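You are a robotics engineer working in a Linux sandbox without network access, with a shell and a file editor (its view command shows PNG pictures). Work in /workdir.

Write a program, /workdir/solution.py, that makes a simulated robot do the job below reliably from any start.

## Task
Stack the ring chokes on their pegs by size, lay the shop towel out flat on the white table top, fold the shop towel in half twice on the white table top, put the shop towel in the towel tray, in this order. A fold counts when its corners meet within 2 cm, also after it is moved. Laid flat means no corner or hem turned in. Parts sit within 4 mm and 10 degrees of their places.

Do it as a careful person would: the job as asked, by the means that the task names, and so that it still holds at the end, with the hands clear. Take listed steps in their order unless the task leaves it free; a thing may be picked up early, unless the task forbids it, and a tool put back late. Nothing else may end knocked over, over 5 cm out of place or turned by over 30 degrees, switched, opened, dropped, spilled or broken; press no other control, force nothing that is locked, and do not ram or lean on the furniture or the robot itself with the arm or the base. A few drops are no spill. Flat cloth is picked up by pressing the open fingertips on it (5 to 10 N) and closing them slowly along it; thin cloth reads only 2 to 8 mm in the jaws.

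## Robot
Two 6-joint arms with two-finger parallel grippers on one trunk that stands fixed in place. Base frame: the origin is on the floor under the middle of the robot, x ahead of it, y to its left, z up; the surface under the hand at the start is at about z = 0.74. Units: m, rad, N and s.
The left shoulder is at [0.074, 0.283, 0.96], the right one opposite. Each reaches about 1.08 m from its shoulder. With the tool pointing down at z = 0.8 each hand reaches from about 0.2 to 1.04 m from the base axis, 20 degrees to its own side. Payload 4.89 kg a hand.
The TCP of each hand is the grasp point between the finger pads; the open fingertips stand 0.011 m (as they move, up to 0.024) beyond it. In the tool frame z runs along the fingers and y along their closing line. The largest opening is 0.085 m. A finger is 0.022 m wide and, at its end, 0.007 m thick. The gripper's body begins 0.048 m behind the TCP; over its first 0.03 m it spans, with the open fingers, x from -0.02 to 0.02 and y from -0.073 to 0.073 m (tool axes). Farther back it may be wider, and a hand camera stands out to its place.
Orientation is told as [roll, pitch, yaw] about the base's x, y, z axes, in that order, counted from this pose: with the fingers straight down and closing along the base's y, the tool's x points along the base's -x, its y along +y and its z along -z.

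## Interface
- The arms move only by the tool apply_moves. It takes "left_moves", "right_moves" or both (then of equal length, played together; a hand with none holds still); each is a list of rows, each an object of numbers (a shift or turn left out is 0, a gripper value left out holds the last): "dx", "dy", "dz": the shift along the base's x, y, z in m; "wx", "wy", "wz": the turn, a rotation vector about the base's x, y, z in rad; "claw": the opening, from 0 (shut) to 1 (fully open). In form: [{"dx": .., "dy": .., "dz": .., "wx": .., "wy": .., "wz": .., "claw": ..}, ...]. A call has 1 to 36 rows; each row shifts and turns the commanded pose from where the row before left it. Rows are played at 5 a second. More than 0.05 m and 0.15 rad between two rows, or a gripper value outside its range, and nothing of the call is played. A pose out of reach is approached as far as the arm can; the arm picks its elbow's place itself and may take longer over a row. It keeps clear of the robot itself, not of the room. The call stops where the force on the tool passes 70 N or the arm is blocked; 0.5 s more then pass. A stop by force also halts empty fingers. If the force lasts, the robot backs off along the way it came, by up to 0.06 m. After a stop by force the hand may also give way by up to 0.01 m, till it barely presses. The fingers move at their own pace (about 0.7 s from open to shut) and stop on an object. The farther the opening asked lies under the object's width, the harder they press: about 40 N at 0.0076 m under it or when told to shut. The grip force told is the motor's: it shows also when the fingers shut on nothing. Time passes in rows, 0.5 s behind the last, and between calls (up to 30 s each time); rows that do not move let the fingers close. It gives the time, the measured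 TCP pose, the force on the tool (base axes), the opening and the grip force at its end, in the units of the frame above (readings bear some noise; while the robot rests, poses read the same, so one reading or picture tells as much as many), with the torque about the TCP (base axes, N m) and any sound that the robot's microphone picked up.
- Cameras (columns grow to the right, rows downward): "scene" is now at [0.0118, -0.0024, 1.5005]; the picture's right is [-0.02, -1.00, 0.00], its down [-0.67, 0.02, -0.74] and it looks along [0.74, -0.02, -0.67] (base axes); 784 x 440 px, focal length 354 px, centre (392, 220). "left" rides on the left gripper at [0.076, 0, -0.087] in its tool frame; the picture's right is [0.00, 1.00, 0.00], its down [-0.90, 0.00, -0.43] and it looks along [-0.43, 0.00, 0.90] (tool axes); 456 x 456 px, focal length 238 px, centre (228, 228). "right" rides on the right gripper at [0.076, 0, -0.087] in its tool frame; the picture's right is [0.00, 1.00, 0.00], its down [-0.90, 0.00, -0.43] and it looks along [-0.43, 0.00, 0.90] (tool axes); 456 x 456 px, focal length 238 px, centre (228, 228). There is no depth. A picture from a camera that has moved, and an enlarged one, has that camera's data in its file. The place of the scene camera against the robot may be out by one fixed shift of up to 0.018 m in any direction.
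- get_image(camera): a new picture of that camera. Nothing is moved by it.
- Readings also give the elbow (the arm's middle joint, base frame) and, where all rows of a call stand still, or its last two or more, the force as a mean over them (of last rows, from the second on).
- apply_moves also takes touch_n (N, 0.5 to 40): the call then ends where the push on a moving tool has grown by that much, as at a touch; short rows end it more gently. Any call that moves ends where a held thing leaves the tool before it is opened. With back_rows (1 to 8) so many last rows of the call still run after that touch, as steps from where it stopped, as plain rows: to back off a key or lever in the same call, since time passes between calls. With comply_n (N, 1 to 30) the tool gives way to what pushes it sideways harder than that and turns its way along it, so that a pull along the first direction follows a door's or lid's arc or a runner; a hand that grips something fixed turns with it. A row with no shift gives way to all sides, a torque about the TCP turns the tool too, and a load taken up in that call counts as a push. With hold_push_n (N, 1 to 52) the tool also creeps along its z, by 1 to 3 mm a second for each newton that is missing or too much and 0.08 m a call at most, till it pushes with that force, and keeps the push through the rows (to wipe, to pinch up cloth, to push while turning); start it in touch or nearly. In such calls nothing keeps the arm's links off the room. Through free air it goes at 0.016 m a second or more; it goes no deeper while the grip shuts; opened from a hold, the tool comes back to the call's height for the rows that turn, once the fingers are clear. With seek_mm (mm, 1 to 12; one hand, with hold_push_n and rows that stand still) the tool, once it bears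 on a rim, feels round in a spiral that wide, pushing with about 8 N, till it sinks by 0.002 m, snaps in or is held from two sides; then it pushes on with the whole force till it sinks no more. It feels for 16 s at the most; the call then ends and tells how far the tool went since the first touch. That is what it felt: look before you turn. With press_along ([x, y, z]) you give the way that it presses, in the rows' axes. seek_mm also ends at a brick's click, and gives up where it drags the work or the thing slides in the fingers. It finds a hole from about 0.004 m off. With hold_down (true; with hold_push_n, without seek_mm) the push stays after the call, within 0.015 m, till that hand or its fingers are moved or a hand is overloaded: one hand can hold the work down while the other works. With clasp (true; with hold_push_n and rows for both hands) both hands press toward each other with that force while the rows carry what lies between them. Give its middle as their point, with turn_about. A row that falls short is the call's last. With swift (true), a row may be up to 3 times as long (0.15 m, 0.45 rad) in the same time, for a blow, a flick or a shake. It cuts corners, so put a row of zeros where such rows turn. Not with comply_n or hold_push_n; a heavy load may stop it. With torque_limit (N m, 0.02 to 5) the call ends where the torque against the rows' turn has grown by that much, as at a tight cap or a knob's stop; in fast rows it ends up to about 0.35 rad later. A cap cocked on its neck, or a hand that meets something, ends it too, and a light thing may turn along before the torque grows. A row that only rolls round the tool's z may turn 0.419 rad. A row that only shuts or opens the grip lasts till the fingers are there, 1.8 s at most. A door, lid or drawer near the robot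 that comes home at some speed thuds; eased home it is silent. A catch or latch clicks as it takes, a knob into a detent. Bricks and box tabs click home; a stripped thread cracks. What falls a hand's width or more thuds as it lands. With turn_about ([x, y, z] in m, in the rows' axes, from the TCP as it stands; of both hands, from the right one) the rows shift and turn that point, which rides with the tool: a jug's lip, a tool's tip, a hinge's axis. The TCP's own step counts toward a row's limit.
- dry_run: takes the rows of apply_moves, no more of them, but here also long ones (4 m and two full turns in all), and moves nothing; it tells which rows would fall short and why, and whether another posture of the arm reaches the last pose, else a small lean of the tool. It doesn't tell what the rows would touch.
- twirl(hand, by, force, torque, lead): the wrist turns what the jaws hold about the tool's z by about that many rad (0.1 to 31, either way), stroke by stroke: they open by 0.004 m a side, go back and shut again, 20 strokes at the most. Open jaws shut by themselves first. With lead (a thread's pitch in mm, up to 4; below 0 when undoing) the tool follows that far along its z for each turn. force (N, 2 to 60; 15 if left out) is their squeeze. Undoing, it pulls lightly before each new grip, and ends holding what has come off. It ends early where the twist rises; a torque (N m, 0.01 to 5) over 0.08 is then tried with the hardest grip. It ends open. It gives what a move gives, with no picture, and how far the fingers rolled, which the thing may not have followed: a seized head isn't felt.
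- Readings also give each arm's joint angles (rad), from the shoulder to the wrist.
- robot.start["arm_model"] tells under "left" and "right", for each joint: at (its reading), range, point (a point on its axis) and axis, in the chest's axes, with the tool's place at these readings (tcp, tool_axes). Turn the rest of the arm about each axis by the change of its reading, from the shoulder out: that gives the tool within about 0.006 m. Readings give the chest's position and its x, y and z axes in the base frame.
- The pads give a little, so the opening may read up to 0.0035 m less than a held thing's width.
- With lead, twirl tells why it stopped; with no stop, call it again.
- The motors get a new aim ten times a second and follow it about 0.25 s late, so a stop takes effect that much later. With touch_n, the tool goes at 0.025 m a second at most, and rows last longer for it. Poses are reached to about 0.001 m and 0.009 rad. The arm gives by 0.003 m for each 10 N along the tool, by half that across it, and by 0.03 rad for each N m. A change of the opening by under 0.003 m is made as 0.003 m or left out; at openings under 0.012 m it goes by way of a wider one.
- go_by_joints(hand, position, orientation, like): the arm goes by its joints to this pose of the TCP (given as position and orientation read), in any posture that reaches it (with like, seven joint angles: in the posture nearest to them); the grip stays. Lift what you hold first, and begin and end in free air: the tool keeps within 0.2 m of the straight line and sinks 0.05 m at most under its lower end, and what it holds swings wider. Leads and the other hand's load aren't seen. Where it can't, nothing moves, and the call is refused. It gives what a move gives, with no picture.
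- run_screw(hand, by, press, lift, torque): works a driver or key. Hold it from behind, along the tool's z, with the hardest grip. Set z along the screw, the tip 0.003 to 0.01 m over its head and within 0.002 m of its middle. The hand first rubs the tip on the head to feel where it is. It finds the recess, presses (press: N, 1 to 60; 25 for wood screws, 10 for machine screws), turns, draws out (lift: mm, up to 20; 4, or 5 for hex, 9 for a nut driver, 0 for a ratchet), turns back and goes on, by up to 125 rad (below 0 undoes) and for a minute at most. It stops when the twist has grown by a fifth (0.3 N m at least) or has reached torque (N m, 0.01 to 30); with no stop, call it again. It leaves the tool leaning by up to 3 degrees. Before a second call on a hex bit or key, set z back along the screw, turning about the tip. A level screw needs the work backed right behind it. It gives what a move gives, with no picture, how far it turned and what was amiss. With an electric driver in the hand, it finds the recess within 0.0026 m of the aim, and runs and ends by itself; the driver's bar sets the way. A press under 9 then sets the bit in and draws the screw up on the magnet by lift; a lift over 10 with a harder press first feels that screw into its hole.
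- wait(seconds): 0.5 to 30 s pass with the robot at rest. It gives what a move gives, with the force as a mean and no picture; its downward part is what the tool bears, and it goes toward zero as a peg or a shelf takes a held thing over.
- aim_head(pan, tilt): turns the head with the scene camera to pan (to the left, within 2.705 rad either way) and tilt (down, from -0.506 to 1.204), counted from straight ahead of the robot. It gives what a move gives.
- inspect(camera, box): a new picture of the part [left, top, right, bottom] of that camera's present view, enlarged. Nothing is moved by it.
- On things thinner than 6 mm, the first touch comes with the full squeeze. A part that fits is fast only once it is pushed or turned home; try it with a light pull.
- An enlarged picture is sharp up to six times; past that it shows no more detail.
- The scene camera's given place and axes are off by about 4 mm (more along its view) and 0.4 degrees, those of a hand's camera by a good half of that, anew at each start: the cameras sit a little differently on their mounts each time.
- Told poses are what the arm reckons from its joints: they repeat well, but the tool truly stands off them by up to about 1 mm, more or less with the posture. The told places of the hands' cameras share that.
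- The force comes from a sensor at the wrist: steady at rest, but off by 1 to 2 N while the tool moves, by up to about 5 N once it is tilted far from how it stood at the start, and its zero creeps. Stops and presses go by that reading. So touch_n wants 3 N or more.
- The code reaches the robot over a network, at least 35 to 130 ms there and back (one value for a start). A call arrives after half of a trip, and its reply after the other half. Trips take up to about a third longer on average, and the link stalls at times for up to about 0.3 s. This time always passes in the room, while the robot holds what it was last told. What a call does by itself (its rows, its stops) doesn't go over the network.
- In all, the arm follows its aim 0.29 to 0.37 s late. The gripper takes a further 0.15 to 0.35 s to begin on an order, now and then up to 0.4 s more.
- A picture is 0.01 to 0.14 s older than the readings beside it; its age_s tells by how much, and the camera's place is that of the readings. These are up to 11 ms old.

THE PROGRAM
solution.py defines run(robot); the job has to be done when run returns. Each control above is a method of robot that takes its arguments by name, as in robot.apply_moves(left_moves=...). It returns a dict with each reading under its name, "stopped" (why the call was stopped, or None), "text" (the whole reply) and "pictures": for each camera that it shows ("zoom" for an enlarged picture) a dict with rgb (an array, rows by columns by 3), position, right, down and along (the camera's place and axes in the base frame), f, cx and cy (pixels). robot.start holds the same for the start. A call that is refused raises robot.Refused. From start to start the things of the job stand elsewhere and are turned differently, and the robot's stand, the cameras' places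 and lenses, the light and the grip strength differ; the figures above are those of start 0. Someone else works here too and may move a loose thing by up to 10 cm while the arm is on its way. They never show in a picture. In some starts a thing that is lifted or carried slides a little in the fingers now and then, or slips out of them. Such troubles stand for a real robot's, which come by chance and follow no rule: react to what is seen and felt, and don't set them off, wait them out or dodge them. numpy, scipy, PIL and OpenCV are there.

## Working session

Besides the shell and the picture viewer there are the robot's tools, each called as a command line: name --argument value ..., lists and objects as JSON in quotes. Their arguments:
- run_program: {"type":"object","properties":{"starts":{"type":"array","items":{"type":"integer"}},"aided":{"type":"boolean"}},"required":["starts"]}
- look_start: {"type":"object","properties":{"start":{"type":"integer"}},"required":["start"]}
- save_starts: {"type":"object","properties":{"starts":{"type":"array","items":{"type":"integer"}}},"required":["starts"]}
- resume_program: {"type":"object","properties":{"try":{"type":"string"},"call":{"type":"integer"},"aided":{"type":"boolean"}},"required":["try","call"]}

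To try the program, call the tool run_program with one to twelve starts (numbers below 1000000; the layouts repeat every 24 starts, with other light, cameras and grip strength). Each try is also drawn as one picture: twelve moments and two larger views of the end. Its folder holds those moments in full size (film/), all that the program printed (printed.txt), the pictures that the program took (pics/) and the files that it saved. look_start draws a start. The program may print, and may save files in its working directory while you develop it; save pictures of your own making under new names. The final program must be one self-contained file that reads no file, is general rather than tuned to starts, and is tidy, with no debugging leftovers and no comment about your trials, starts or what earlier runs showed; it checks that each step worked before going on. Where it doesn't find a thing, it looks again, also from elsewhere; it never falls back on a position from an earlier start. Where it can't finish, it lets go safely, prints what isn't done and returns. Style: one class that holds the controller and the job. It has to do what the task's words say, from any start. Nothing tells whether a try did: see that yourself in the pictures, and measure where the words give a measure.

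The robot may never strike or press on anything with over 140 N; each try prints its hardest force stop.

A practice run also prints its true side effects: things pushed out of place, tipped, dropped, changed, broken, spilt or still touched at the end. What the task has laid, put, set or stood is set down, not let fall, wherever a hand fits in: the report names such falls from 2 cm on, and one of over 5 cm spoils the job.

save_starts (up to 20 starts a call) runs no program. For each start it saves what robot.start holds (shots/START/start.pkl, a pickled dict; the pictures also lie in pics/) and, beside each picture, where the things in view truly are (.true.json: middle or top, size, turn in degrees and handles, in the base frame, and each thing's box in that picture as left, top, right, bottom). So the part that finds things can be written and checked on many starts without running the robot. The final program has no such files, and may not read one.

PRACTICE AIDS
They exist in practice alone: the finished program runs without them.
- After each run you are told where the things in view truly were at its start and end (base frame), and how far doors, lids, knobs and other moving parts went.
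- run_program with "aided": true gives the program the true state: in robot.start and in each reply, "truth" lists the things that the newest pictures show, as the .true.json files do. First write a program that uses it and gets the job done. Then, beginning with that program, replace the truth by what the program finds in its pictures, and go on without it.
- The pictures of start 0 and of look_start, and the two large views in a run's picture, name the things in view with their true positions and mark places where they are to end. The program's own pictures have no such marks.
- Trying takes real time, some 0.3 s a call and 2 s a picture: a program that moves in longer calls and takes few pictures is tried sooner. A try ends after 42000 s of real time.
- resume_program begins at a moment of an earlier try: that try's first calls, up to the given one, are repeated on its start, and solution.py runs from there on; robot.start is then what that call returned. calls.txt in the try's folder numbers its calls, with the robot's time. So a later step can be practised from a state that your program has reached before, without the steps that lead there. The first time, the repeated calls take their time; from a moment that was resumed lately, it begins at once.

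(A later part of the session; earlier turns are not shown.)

```bash
cd /workdir; cat dev/final_r31.py
```

```text
"""Stack the ring chokes on their pegs, lay the shop towel flat, fold it twice, put it in the tray.

A pose is (x, y, z, yaw, lean_x, lean_y): the TCP, the turn about the vertical, and the lean of
the fingers away from straight down, as a horizontal vector whose length is the angle.
Pictures are read by colour relative to the white table top, which cancels shadows and casts.
"""
from types import SimpleNamespace

import cv2
import numpy as np
from scipy import ndimage, optimize
from scipy.spatial.transform import Rotation

STEPS = ("stack the ring chokes", "lay the shop towel flat", "fold it twice", "put it in the towel tray")
HANDS = ("left", "right")
ROW_KEYS = ("dx", "dy", "dz", "wx", "wy", "wz")
SIDE = {"left": 1, "right": -1}
PARK = {"left": (0.50, 0.42, 1.02), "right": (0.46, -0.55, 1.02)}
DOWN = [0, 0, -1]
AHEAD = np.array([1.0, 0.0])
FULL_OPENING = 0.085
TIP = 0.024                                    # shut fingertips beyond the TCP
FINGER = 0.007                                 # a fingertip's thickness
PAD_GIVE = 0.0013                              # how far the hand goes on before a light touch is felt
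TABLE_HEIGHT = 0.74                            # first guess; it is measured by touch
BOARD_THICKNESS = 0.018
CHOKE_NAMES = ("small", "medium", "large")
CHOKE_RADIUS = (0.0173, 0.0222, 0.0274)
CHOKE_HEIGHT = (0.013, 0.016, 0.018)
TOWEL_LENGTH, TOWEL_WIDTH = 0.459, 0.351
LAYER = 0.002                                  # the cloth's thickness as it lies
TRAY_HEIGHT = 0.035
# Where the left hand looks at the chokes from: (shift from their middle, height, yaw).
CALIBRATION_VIEWS = (((0, 0.12), 0.18, -1.5), ((0, -0.2), 0.24, -1.5), ((-0.1, -0.22), 0.24, 0), ((-0.06, 0.2), 0.2, 0),
                     ((0, 0.12), 0.18, 1.5), ((0, -0.15), 0.24, 1.5), ((0, 0), 0.12, 1.5))
# By the number of layers: how far a hem is slid past the table's edge, and what it reads in the jaws.
OVERHANG = {1: 0.020, 2: 0.023, 4: 0.026}
HEM_READING = {1: (0.0003, 0.0028), 2: (0.0018, 0.0045), 4: (0.0028, 0.009)}
BITE = 0.018                                   # cloth between the pads
HOVER = 0.021                                  # the fingertips' height as they let go of a hem
SPRING = {1: 0.0085, 2: 0.0125}                # how far the cloth then springs on as it straightens
MARGIN = 0.020                                 # along a hem, from the corner to the pads' middle
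HEM_LEAN = 0.95
HEM_OPENING = 0.05
# Trailing hanging cloth onto a surface: (part of the way, part of the height).
TRAIL = ((0.015, 1.01), (0.14, 0.93), (0.26, 0.85), (0.57, 0.56), (0.86, 0.2), (0.965, 0.045), (1, 0))
# Carrying a hem over a fold: (part of the way, height over the fold's radius, lean). It comes down
# early and ends with a pull, for slack cloth would land wherever its slack takes it.
ARCH = ((0.01, 0.03, 0.9), (0.23, 0.51, 0.45), (0.445, 0.865, 0), (0.585, 0.735, 0), (0.725, 0.49, 0),
        (0.865, 0.185, 0), (0.93, 0, 0), (0.965, 0, 0), (1, 0, 0))


def unit(v):
    return np.asarray(v, float) / np.linalg.norm(v)


def heading(angle):
    return np.array([np.cos(angle), np.sin(angle)])


def bearing(v):
    return np.arctan2(v[1], v[0])


def left_of(v):
    return np.array([-v[1], v[0]])


def turned(v, angle):
    return np.cos(angle) * np.asarray(v) + np.sin(angle) * left_of(v)


def gap(a, b):
    return float(np.linalg.norm(np.subtract(a, b)))


def nearest(points, point):
    return points[np.linalg.norm(points - point, axis=1).argmin()]


def disc(radius):
    size = 2 * int(round(radius)) + 1
    return cv2.getStructuringElement(cv2.MORPH_ELLIPSE, (size, size))


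def morph(mask, operation, radius):
    return cv2.morphologyEx(mask.astype(np.uint8), operation, disc(radius)) > 0


def blobs(mask, least=1):
    """The connected parts of a mask with at least so many cells, largest first."""
    labels, _ = ndimage.label(mask)
    sizes = np.bincount(labels.ravel())[1:]
    return [labels == i + 1 for i in np.argsort(-sizes) if sizes[i] >= least]


def turn_of(pose):
    return Rotation.from_rotvec([pose[5], -pose[4], 0]) * Rotation.from_rotvec([0, 0, pose[3]])


def finger_axis(pose):
    return turn_of(pose).apply([0, 0, -1])


def tip_length(opening):
    """How far the fingertips stand beyond the TCP at an opening."""
    return TIP - 0.057 + np.sqrt(0.057 ** 2 - (opening / 2 - 0.0065) ** 2)


def pose_at(point, yaw, lean=(0, 0), beyond=TIP):
    """The pose that puts the spot `beyond` the TCP at a point."""
    pose = np.r_[point, yaw, lean].astype(float)
    pose[:3] -= beyond * finger_axis(pose)
    return pose


def project(pic, points):
    local = (np.asarray(points) - pic.position) @ pic.axes.T
    return pic.centre + pic.f * local[..., :2] / np.maximum(local[..., 2:], 1e-3)


def rays(pic, pixels):
    local = (np.asarray(pixels, float) - pic.centre) / pic.f
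    return local @ pic.axes[:2] + pic.axes[2]


def on_level(pic, pixels, z):
    """Where the rays through some pixels meet the height z."""
    ray = rays(pic, pixels)
    return pic.position + ray * (z - pic.position[2]) / np.minimum(ray[..., 2:], -1e-3)


def read(image, pixels):
    """An image's values at a 2-D array of pixels; NaN outside of it."""
    return cv2.remap(image.astype(np.float32), (pixels - 0.5).astype(np.float32), None,
                     cv2.INTER_LINEAR, borderValue=(np.nan,) * 4)


def top_view(pic, middle, half, z, cell):
    """A picture's colours redrawn on a level grid, whose first index runs along x."""
    counts = np.round(np.broadcast_to(half, 2) / cell).astype(int)
    steps = [np.arange(-n, n + 1) * cell for n in counts]
    xy = np.stack(np.meshgrid(*steps, indexing="ij"), -1) + np.asarray(middle)[:2]
    colours = read(pic.colours, project(pic, np.dstack([xy, np.full(xy.shape[:2], z)])))
    return SimpleNamespace(xy=xy, cell=cell, colours=colours)


def cell_values(view, grid, points):
    """The values of a top view's grid at some points."""
    index = (np.asarray(points)[..., :2] - view.xy[0, 0]) / view.cell
    return ndimage.map_coordinates(grid.astype(float), np.moveaxis(np.atleast_2d(index), -1, 0),
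                                   order=1, mode="nearest")


def is_table(colours, tolerance=0.06):
    return (np.hypot(colours[..., 0], colours[..., 1]) < tolerance) & (colours[..., 2] > -0.95)


def is_copper(colours):
    return (colours[..., 0] > 0.33) & (colours[..., 1] > 0.22)


def is_wood(colours):
    red, yellow = colours[..., 0], colours[..., 1]
    return (yellow > 0.14) & (red > 0.3 * yellow) & (red < 1.05 * yellow) & (red < 0.33)


def is_red(colours):
    return (colours[..., 0] > 0.33) & (colours[..., 1] < 0.3 * colours[..., 0])


def is_blue(colours):
    return (colours[..., 0] < -0.11) & (colours[..., 1] < -0.11)


def cloth_mask(view):
    """The cells of a top view that show the towel: red squares, pale stripes and a pale hem."""
    red, yellow = view.colours[..., 0], view.colours[..., 1]
    squares = morph(is_red(view.colours), cv2.MORPH_OPEN, 0.002 / view.cell)
    parts = blobs(morph(squares, cv2.MORPH_CLOSE, 0.009 / view.cell), 0.004 / view.cell ** 2)
    if not parts:
        return squares & False
    tinted = (red > 0.07) & (yellow < 0.07) & morph(parts[0], cv2.MORPH_DILATE, 0.012 / view.cell)
    cloth = morph(morph(parts[0] | tinted, cv2.MORPH_CLOSE, 0.002 / view.cell), cv2.MORPH_OPEN, 0.002 / view.cell)
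    return ndimage.binary_fill_holes(blobs(cloth)[0])


def outline_of(view, mask):
    """A mask's outline, anticlockwise, as points one millimetre apart."""
    contour = max(cv2.findContours(mask.astype(np.uint8), cv2.RETR_EXTERNAL, cv2.CHAIN_APPROX_NONE)[0], key=len)
    points = ndimage.gaussian_filter1d(view.xy[contour[:, 0, 1], contour[:, 0, 0]], 1, axis=0, mode="wrap")
    if cv2.contourArea(points.astype(np.float32), oriented=True) < 0:
        points = points[::-1]
    points = np.vstack([points, points[0]])
    run = np.r_[0, np.cumsum(np.linalg.norm(np.diff(points, axis=0), axis=1))]
    return np.transpose([np.interp(np.arange(0, run[-1], 0.001), run, part) for part in points.T])


def stretch(outline, index, first, last):
    """The part of an outline from `first` to `last` metres past one of its points."""
    return outline.take(index + np.linspace(first * 1000, last * 1000, 20).round().astype(int), axis=0, mode="wrap")


def direction(points):
    """The way that a run of points takes."""
    way = np.linalg.svd(points - points.mean(axis=0))[2][0]
    return way * np.sign(way @ (points[-1] - points[0]))


def missing_tip(outline, index):
    """How far a corner falls short of where its two sides would meet."""
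    sides = [stretch(outline, index, 0.025 * way, 0.085 * way) for way in (-1, 1)]
    normals = np.array([left_of(direction(side)) for side in sides])
    if abs(np.linalg.det(normals)) < 0.7:
        return np.inf
    tip = np.linalg.solve(normals, [normal @ side.mean(axis=0) for normal, side in zip(normals, sides)])
    inside = cv2.pointPolygonTest(outline.astype(np.float32), tuple(map(float, tip)), True)
    return max(0.0, -inside)


class Job:
    def __init__(self, robot):
        self.robot = robot
        self.now = robot.start
        self.table_z = TABLE_HEIGHT
        self.table = None                      # (near, right) and (far, left) corner of the top
        self.mount = {camera: np.zeros(6) for camera in HANDS + ("scene",)}
        self.white = {}
        self.scene = robot.start["pictures"]["scene"]
        self.hand_view = {hand: self.camera_in_tool(hand) for hand in HANDS}
        self.overview = None
        self.pegs = None
        self.board = None
        self.tray = None
        self.edge = self.felt_edge = None      # the table's near edge, as seen and as felt
        self.towel_spot = None
        self.hem_end = 0                       # in the second fold the hems lie left (0) or right (1)

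    # ---------------------------------------------------------------- moving

    def pose(self, hand):
        turn = Rotation.from_euler("xyz", self.now[f"{hand}_orientation"])
        axis = turn.apply([0, 0, -1])
        lean = axis[:2] * np.arccos(np.clip(-axis[2], -1, 1)) / max(np.hypot(*axis[:2]), 1e-9)
        yaw = (turn_of(np.r_[0, 0, 0, 0, lean]).inv() * turn).as_rotvec()[2]
        return np.r_[self.now[f"{hand}_position"], yaw, lean]

    def tip(self, hand):
        return self.pose(hand)[:3] + TIP * finger_axis(self.pose(hand))

    def opening(self, hand):
        return self.now[f"{hand}_gripper_width"]

    def force(self, hand):
        return np.array(self.now[f"{hand}_force"])

    def play(self, rows, **options):
        """Play rows for one or both hands; returns why they were stopped, or None."""
        for first in range(0, max(map(len, rows.values())), 36):
            calls = {f"{hand}_moves": part[first:first + 36] for hand, part in rows.items()}
            self.now = self.robot.apply_moves(**calls, **options)
            if self.now["stopped"]:
                return self.now["stopped"]
        return None

    def move(self, paths, step=0.048, opening=None, gradually=False, rest=1, **options):
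        """Lead the hands together through their poses; returns why they were stopped, or None."""
        legs = {hand: np.vstack([self.pose(hand), path]) for hand, path in paths.items()}
        spans = np.array([np.diff(leg, axis=0) for leg in legs.values()])
        turns = np.abs(spans[..., 3]) + np.linalg.norm(spans[..., 4:], axis=-1)
        needed = np.maximum(np.linalg.norm(spans[..., :3], axis=-1) / step, turns / 0.145)
        marks = np.r_[0, np.cumsum(np.maximum(np.ceil(needed.max(axis=0)), 1))]
        rows = {}
        for hand, leg in legs.items():
            poses = np.array([np.interp(np.arange(marks[-1] + 1), marks, part) for part in leg.T]).T
            shifts = [np.r_[b[:3] - a[:3], (turn_of(b) * turn_of(a).inv()).as_rotvec()]
                      for a, b in zip(poses, poses[1:])] + [np.zeros(6)] * rest
            rows[hand] = [dict(zip(ROW_KEYS, map(float, shift))) for shift in shifts]
            if opening is not None:
                widths = np.linspace(self.opening(hand), opening, len(poses) if gradually else 2)[1:]
                for row, width in zip(rows[hand], widths):
                    row["claw"] = float(np.clip(width / FULL_OPENING, 0, 1))
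        return self.play(rows, **options)

    def follow(self, paths, **options):
        """Like move, but it goes on where the robot reports that cloth has left a hand."""
        hand = next(iter(paths))
        for _ in range(4):
            leg = np.vstack([self.pose(hand), paths[hand]])
            stopped = self.move(paths, **options)
            if "left the tool" not in (stopped or ""):
                break
            leg = (leg - self.pose(hand)) * (1, 1, 1, 0.1, 0, 0)
            away = np.linalg.norm(leg, axis=1)
            done = (away[:-1] + away[1:] - np.linalg.norm(np.diff(leg, axis=0), axis=1)).argmin()
            paths = {name: path[done:] for name, path in paths.items()}
        return stopped

    def grip(self, hands, opening):
        return self.play({hand: [{"claw": min(1.0, opening / FULL_OPENING)}] for hand in hands})

    def shifted(self, hand, shift):
        return self.pose(hand) + np.r_[shift, 0, 0, 0]

    def settle_at(self, hand, pose):
        """Bring the hand exactly to a pose that it is already close to."""
        for _ in range(3):
            if gap(self.pose(hand)[:3], pose[:3]) < 0.0004:
                break
            self.move({hand: [pose]})

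    def spare_reach(self, hand, pose):
        """How much farther the arm could stretch at a pose; below zero it is out of reach."""
        model = self.robot.start["arm_model"][hand]
        points, normal = np.array(model["point"]), unit(model["axis"][1])
        links = np.diff(points[[1, 3, 4]], axis=0)
        arm = np.linalg.norm(links - np.outer(links @ normal, normal), axis=1).sum()
        sideways = (points[5] - points[0]) @ normal
        axis = finger_axis(pose)
        wrist = pose[:3] - (points[5][2] - model["tcp"][2]) * axis
        wrist = wrist - self.robot.start["chest position"] - points[0]
        plane = bearing(wrist) - np.arcsin(sideways / np.hypot(*wrist[:2]))
        normal = np.r_[left_of(heading(plane)), 0]
        wrist = wrist - sideways * normal - gap(points[6][:2], points[5][:2]) * unit(np.cross(axis, normal))
        return arm - 0.003 - np.linalg.norm(wrist)

    def outward(self, hand, point):
        return unit(np.asarray(point)[:2] - self.robot.start["arm_model"][hand]["point"][0][:2])

    def within_reach(self, hand, pose, direction=None):
        """The pose, leaned about the fingertips just enough to be reached; None if it can't be."""
        pose = np.asarray(pose, float)
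        tip = pose[:3] + TIP * finger_axis(pose)
        direction = self.outward(hand, tip) if direction is None else direction
        for angle in np.arange(0, 0.9, 0.03):
            leaned = pose_at(tip, pose[3], pose[4:] + angle * direction)
            if self.spare_reach(hand, leaned) > 0:
< truncated lines 338-1077 >
...claw=float(width / FULL_OPENING))
                          for width in np.linspace(before, 0, 7)[1:]]
        if self.play(rows):
            self.move(goals, step=0.01)
        self.grip(HANDS, 0)

    def take_hem(self, layers, reading=None):
        """Slide the near hem over the table's edge, lift it on the lower fingers and shut the upper ones on it."""
        def poses(*marks):
            return {hand: [self.hem_pose(hand, (self.felt_edge + x, spot[1]), height) for x, height in marks]
                    for hand, spot in zip(HANDS, self.hem_spots(towel, layers))}

        (thinnest, thickest), overhang = reading or HEM_READING[layers], OVERHANG[layers]
        for _ in range(4):
            towel = self.bring_hem_over(layers, overhang)
            self.travel({hand: path[0] for hand, path in poses((-0.04, -0.03)).items()}, opening=HEM_OPENING, height=0.06)
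            if not self.move(poses((-0.005, -0.03), (-0.004, 0.005), (-0.002, 0.006)), step=0.008):
                self.shut_from_above()
                if all(thinnest < self.opening(hand) < thickest for hand in HANDS):
                    return towel
            overhang += 0.003 if min(map(self.opening, HANDS)) <= thinnest else -0.002
            self.grip(HANDS, HEM_OPENING / 2)
            self.move({hand: [self.shifted(hand, (-0.04, 0, 0.01))] for hand in HANDS}, step=0.01, rest=0)
            self.park()
            self.draw_back(self.see_towel(layers))
            thinnest, thickest = 0.9 * thinnest, 1.1 * thickest
        raise RuntimeError("the shop towel could not be taken by its hem")

    def lead(self, paths, step=0.03, rest=1):
        """Lead the fingertips through (spot, height, lean) marks; tells whether both hands still hold the cloth."""
        poses = {}
        for hand, marks in paths.items():
            yaw = -SIDE[hand] * np.pi / 2
            poses[hand] = np.array([self.reaching(hand, pose_at(np.r_[spot, self.table_z + height], yaw, (lean, 0)), AHEAD)
                                    for spot, height, lean in marks])
            poses[hand][:, 2] += FINGER * np.sin(poses[hand][:, 4])
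        if self.follow(poses, step=step, rest=rest):
            raise RuntimeError("a hand was stopped while it carried the shop towel")
        return self.holds_cloth()

    def let_go(self, way=1):
        """Open the jaws away from the robot or towards it, so that the hem tips over that way."""
        opened, clear = {}, {}
        for hand in HANDS:
            pose, tip = self.pose(hand), self.tip(hand)
            tip = tip + HEM_OPENING / 2 * np.array([way * np.cos(pose[4]), 0, np.sin(pose[4])])
            opened[hand] = [self.reaching(hand, pose_at(tip, pose[3], pose[4:]), AHEAD)]
            clear[hand] = [self.reaching(hand, opened[hand][0] + (way * 0.005, 0, 0.05, 0, 0, 0), AHEAD)]
        self.move(opened, step=0.0025, opening=HEM_OPENING, gradually=True)
        self.follow(clear, step=0.012, opening=HEM_OPENING, rest=0)
        self.park()

    # ---------------------------------------------------------------- laying the towel flat

    def span(self):
        return gap(self.tip("left")[:2], self.tip("right")[:2])

    @staticmethod
    def abreast(marks, y, span):
        """The paths of two hands that hold a hem across the table, from (x, height, lean) marks."""
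        return {hand: [((x, y + side * span / 2), height, lean) for x, height, lean in marks] for hand, side in SIDE.items()}

    def raise_hem(self, slack):
        """Lift the held hem off the table's edge and bring the fingers upright."""
        marks = [(self.edge + 0.005, 0.025, 0.8), (self.edge + 0.03, 0.08, 0)]
        return self.lead(self.abreast(marks, (self.tip("left") + self.tip("right"))[1] / 2, self.span() - slack))

    def lay_back(self):
        """Lower a hem that one hand has lost, where it was taken."""
        self.lead({hand: [((self.edge + 0.035, self.tip(hand)[1]), HOVER, 0.4)] for hand in HANDS})
        self.let_go(-1)

    def draw_taut(self):
        """Part the hands till the hem between them is just taut; tells whether both still hold it."""
        def pull():
            self.play({hand: [{}] * 3 for hand in HANDS})
            return (self.force("right") - self.force("left")) @ across / 2

        def part(distance, **options):
            self.move({hand: [self.shifted(hand, side * distance / 2 * across)] for hand, side in SIDE.items()},
                      step=0.0025, rest=0, **options)

        across = np.r_[unit((self.tip("left") - self.tip("right"))[:2]), 0]
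        slack = np.clip(pull(), -1, 1)
        for _ in range(6):
            part(TOWEL_LENGTH + 0.02 - self.span(), touch_n=3)
            tension = pull() - slack
            if tension > 1.2 or not self.holds_cloth() or self.span() > TOWEL_LENGTH + 0.015:
                break
        part(-np.clip(0.006 * np.log(max(tension, 1.5) / 1.5), 0, 0.02))
        return self.holds_cloth()

    def spread_towel(self):
        """Hang the towel from its two near corners and trail it onto the table, away from the robot."""
        self.take_hem(1, reading=(0.0003, 0.02))
        if not (self.raise_hem(0.005) and self.draw_taut()):
            return self.lay_back()
        span, y = self.span(), self.lane(self.span() / 2 + MARGIN)
        drop = (TOWEL_LENGTH if span < TOWEL_WIDTH else TOWEL_WIDTH) - BITE
        start, end = self.edge - 0.05, self.edge + drop + (0.004 if span < TOWEL_WIDTH else 0.04)
        self.lead(self.abreast([(self.edge + 0.04, drop + 0.04, 0), (start, drop + 0.04, 0)], y, span), step=0.04, rest=3)
        marks = [(start + part * drop, max(height * drop + 0.012, HOVER), 0) for part, height in TRAIL]
        self.lead(self.abreast(marks + [(end, HOVER, 0)], y, span))
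        self.let_go()

    def lay_flat(self):
        """Spread and turn the towel till it is seen to lie flat on the top, its long sides pointing away."""
        for _ in range(14):
            towel = self.see_towel()
            across, along = towel.sides[::2].mean(), towel.sides[1::2].mean()
            drawn_out = (towel.area > 0.8 * TOWEL_LENGTH * TOWEL_WIDTH
                         and along > (TOWEL_WIDTH if across > along else TOWEL_LENGTH) - 0.02)
            if self.lies_flat(towel):
                if towel.outline[:, 0].min() > self.edge + 0.002:
                    return
                self.draw_back(towel)
            elif drawn_out and (across > along or across < TOWEL_WIDTH - 0.015):
                self.turn_towel(towel, 1, 0.025)
            else:
                self.spread_towel()
        raise RuntimeError("the shop towel could not be spread")

    # ---------------------------------------------------------------- folding

    def fold_ends(self, towel, layers, starts):
        """Where the hands let go of the near hem, so that it lands on the far one.

        The second fold is led along the first crease, which runs truer than the stacked hems;
        these droop over the table's edge and then seem to stand out farther than they do.
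        """
        corners, hem = towel.corners, self.hem_spots(towel, layers) + (self.felt_edge - self.edge, 0)
        if layers == 1:
            way = unit(unit(corners[3] - corners[1]) + unit(corners[2] - corners[0]))
            middle = hem.mean(axis=0) @ way + (towel.sides[1::2].mean() + TOWEL_LENGTH) / 4
        else:
            onward = 1 - 2 * self.hem_end
            way = direction(stretch(towel.outline, towel.indices[1 - self.hem_end], 0.04 * onward, 0.31 * onward))
            near = max(hem[self.hem_end] @ way, starts[self.hem_end] @ way - BITE - 0.004)
            middle = (near + corners[3 - self.hem_end] @ way) / 2
        return starts + np.outer(2 * (middle - starts @ way) - SPRING[layers], way)

    def fold(self, layers):
        """Lay the near corners on the far ones, or back again if a hand loses its corner on the way."""
        towel = self.take_hem(layers)
        starts = np.array([self.tip(hand)[:2] for hand in HANDS])
        ends = self.fold_ends(towel, layers, starts)
        span = gap(*starts) + 0.004
        starts, ends = (pair.mean(axis=0) + np.outer((0.5, -0.5), span * unit(pair[0] - pair[1])) for pair in (starts, ends))
        paths = {hand: [(start + part * (end - start), max(rise * gap(start, end) / 2 + 0.012, HOVER + LAYER * layers), lean)
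                        for part, rise, lean in ARCH]
                 for hand, start, end in zip(HANDS, starts, ends)}
        if not self.lead(paths):
            self.lead({hand: marks[:0:-1] for hand, marks in paths.items()})
            return self.lay_back()
        self.let_go()

    def fold_once(self):
        """Fold the flat towel. It is a little skew, so one side of its upper half falls short of the lower."""
        corners = self.see_towel().corners
        self.hem_end = int(gap(*corners[::2]) > gap(*corners[1::2]))
        self.fold(1)
        return self.lies_folded(self.see_towel(2), TOWEL_LENGTH / 2, TOWEL_WIDTH)

    def fold_again(self):
        """Turn the side that falls short to the robot and fold it across; the inner layer gains as it is folded."""
        self.turn_towel(self.see_towel(2), 3 - 2 * self.hem_end, 0.035)
        for _ in range(3):
            if not self.lies_folded(self.see_towel(2), TOWEL_WIDTH, TOWEL_LENGTH / 2):
                break
            self.fold(2)
        return self.lies_folded(self.see_towel(4), TOWEL_WIDTH / 2, TOWEL_LENGTH / 2)

    # ---------------------------------------------------------------- filling the tray

    def slide_tray(self, y):
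        """Push the tray across the table, with the right hand's spread fingers, till its middle is at y."""
        for _ in range(4):
            tray = self.see_tray()
            shift = y - tray.middle[1]
            if abs(shift) < 0.015:
                return tray
            way = np.sign(shift) * left_of(tray.along)
            touch = tray.middle - way * (tray.half[1] + 0.011)
            start, end, clear = (pose_at(np.r_[spot, self.table_z + 0.018], bearing(left_of(tray.along)), beyond=tip_length(FULL_OPENING))
                                 for spot in (touch - 0.015 * way, touch + (0, shift), touch + (0, shift) - 0.01 * way))
            self.travel({"right": start + (0, 0, 0.03, 0, 0, 0)}, opening=FULL_OPENING, height=0.07)
            self.move({"right": [start, end, clear]}, step=0.012, rest=0)
            self.park()
        raise RuntimeError("the towel tray could not be slid to its place")

    def trail_into(self, tray):
        """Take the folded towel by its open side and trail it into the tray, towards the robot."""
        packet = self.take_hem(4)
        y, span = (self.tip("left") + self.tip("right"))[1] / 2, self.span() + 0.003
        drop, far = TOWEL_WIDTH / 2 - BITE - 0.005, tray.middle[0] + tray.half[0] - 0.035
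        if not (self.raise_hem(-0.003) and self.lead(self.abreast([(self.edge + 0.1, drop + 0.075, 0)], y, span), rest=0)):
            self.lead(self.abreast([(self.edge + 0.03 + drop, drop, 0)], y, span))
            return self.lay_back()
        y += tray.middle[1] - (packet.outline[:, 1].min() + packet.outline[:, 1].max()) / 2
        self.lead(self.abreast([(far, drop + 0.07, 0.3)], y, span), step=0.02, rest=4)
        marks = [(far - part * drop, max(height * drop + 0.002, HOVER), 0.3 + 0.45 * part) for part, height in TRAIL]
        self.lead(self.abreast(marks + [(far - drop - 0.02, HOVER, 0.75)], y, span), step=0.012)
        self.let_go(-1)

    def lies_in_tray(self):
        packet, tray = self.see_towel(4), self.see_tray()
        spots = (packet.outline - tray.middle) @ np.transpose([tray.along, left_of(tray.along)])
        return (np.abs(spots) < tray.half + 0.015).all()

    def put_in_tray(self):
        """Both hands don't reach the tray where it stands, so it is slid near, filled and slid back."""
        self.tray = self.see_tray()
        try:
            for open_side in (2, 0, 0):
                packet = self.see_towel(4)
                if not self.lies_folded(packet, TOWEL_WIDTH / 2, TOWEL_LENGTH / 2):
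                    break
                middle, turn = packet.corners.mean(axis=0), self.facing(packet, open_side)
                goal = np.array([self.edge + 0.11, self.lane(0) + 0.07])
                self.drag({"right": middle}, middle, [(middle, turn), (goal, turn)])
                self.trail_into(self.slide_tray(goal[1] - TOWEL_LENGTH / 4 - 0.04 - self.tray.half[1]))
                if self.lies_in_tray():
                    return self.lies_folded(self.see_towel(4), TOWEL_WIDTH / 2, TOWEL_LENGTH / 2)
            return False
        finally:
            self.release()
            self.slide_tray(self.tray.middle[1])

    # ---------------------------------------------------------------- the job

    def release(self):
        """Lower what the hands may hold till it touches, let go of it and draw the hands back."""
        holding = [hand for hand in HANDS if self.opening(hand) > 0.0003 and self.now[f"{hand}_grasp_force"] > 5]
        if holding:
            self.travel({hand: self.reaching(hand, pose_at(np.r_[np.maximum(self.tip(hand)[:2], self.table[0] + 0.1), self.table_z + 0.1],
                                                           self.pose(hand)[3])) for hand in holding})
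            self.move({hand: [self.shifted(hand, (0, 0, -0.1))] for hand in holding}, step=0.005, touch_n=4)
            for hand in holding:
                self.grip([hand], self.opening(hand) + 0.015)
        self.park()

    def prepare(self):
        """Find the table, feel its height, correct the cameras and find the pegs."""
        self.face_table()
        self.survey()
        self.feel_table(self.table[0] + (0.13, 0.7 * np.ptp(self.table[:, 1])))
        self.calibrate(self.survey())
        table = self.find_table(self.develop("scene", self.scene))
        self.table = self.table if table is None else table
        self.find_pegs()

    def work(self):
        done = dict.fromkeys(STEPS, False)
        stacked, flat, folded, in_tray = STEPS
        try:
            self.prepare()
            done[stacked] = self.stack_chokes()
            self.see_workplace()
            self.feel_edge()
            for _ in range(3):
                self.lay_flat()
                done[flat] = True
                done[folded] = self.fold_once() and self.fold_again()
                if done[folded]:
                    done[in_tray] = self.put_in_tray()
                    break
        except (RuntimeError, self.robot.Refused) as trouble:
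            print(f"Stopped, as {trouble}.")
            try:
                self.release()
            except (RuntimeError, self.robot.Refused) as trouble:
                print(f"The hands could not be drawn back, as {trouble}.")
        undone = [step for step in STEPS if not done[step]]
        print(f"Not done: {'; '.join(undone)}." if undone else "The job is done.")


def run(robot):
    Job(robot).work()
```

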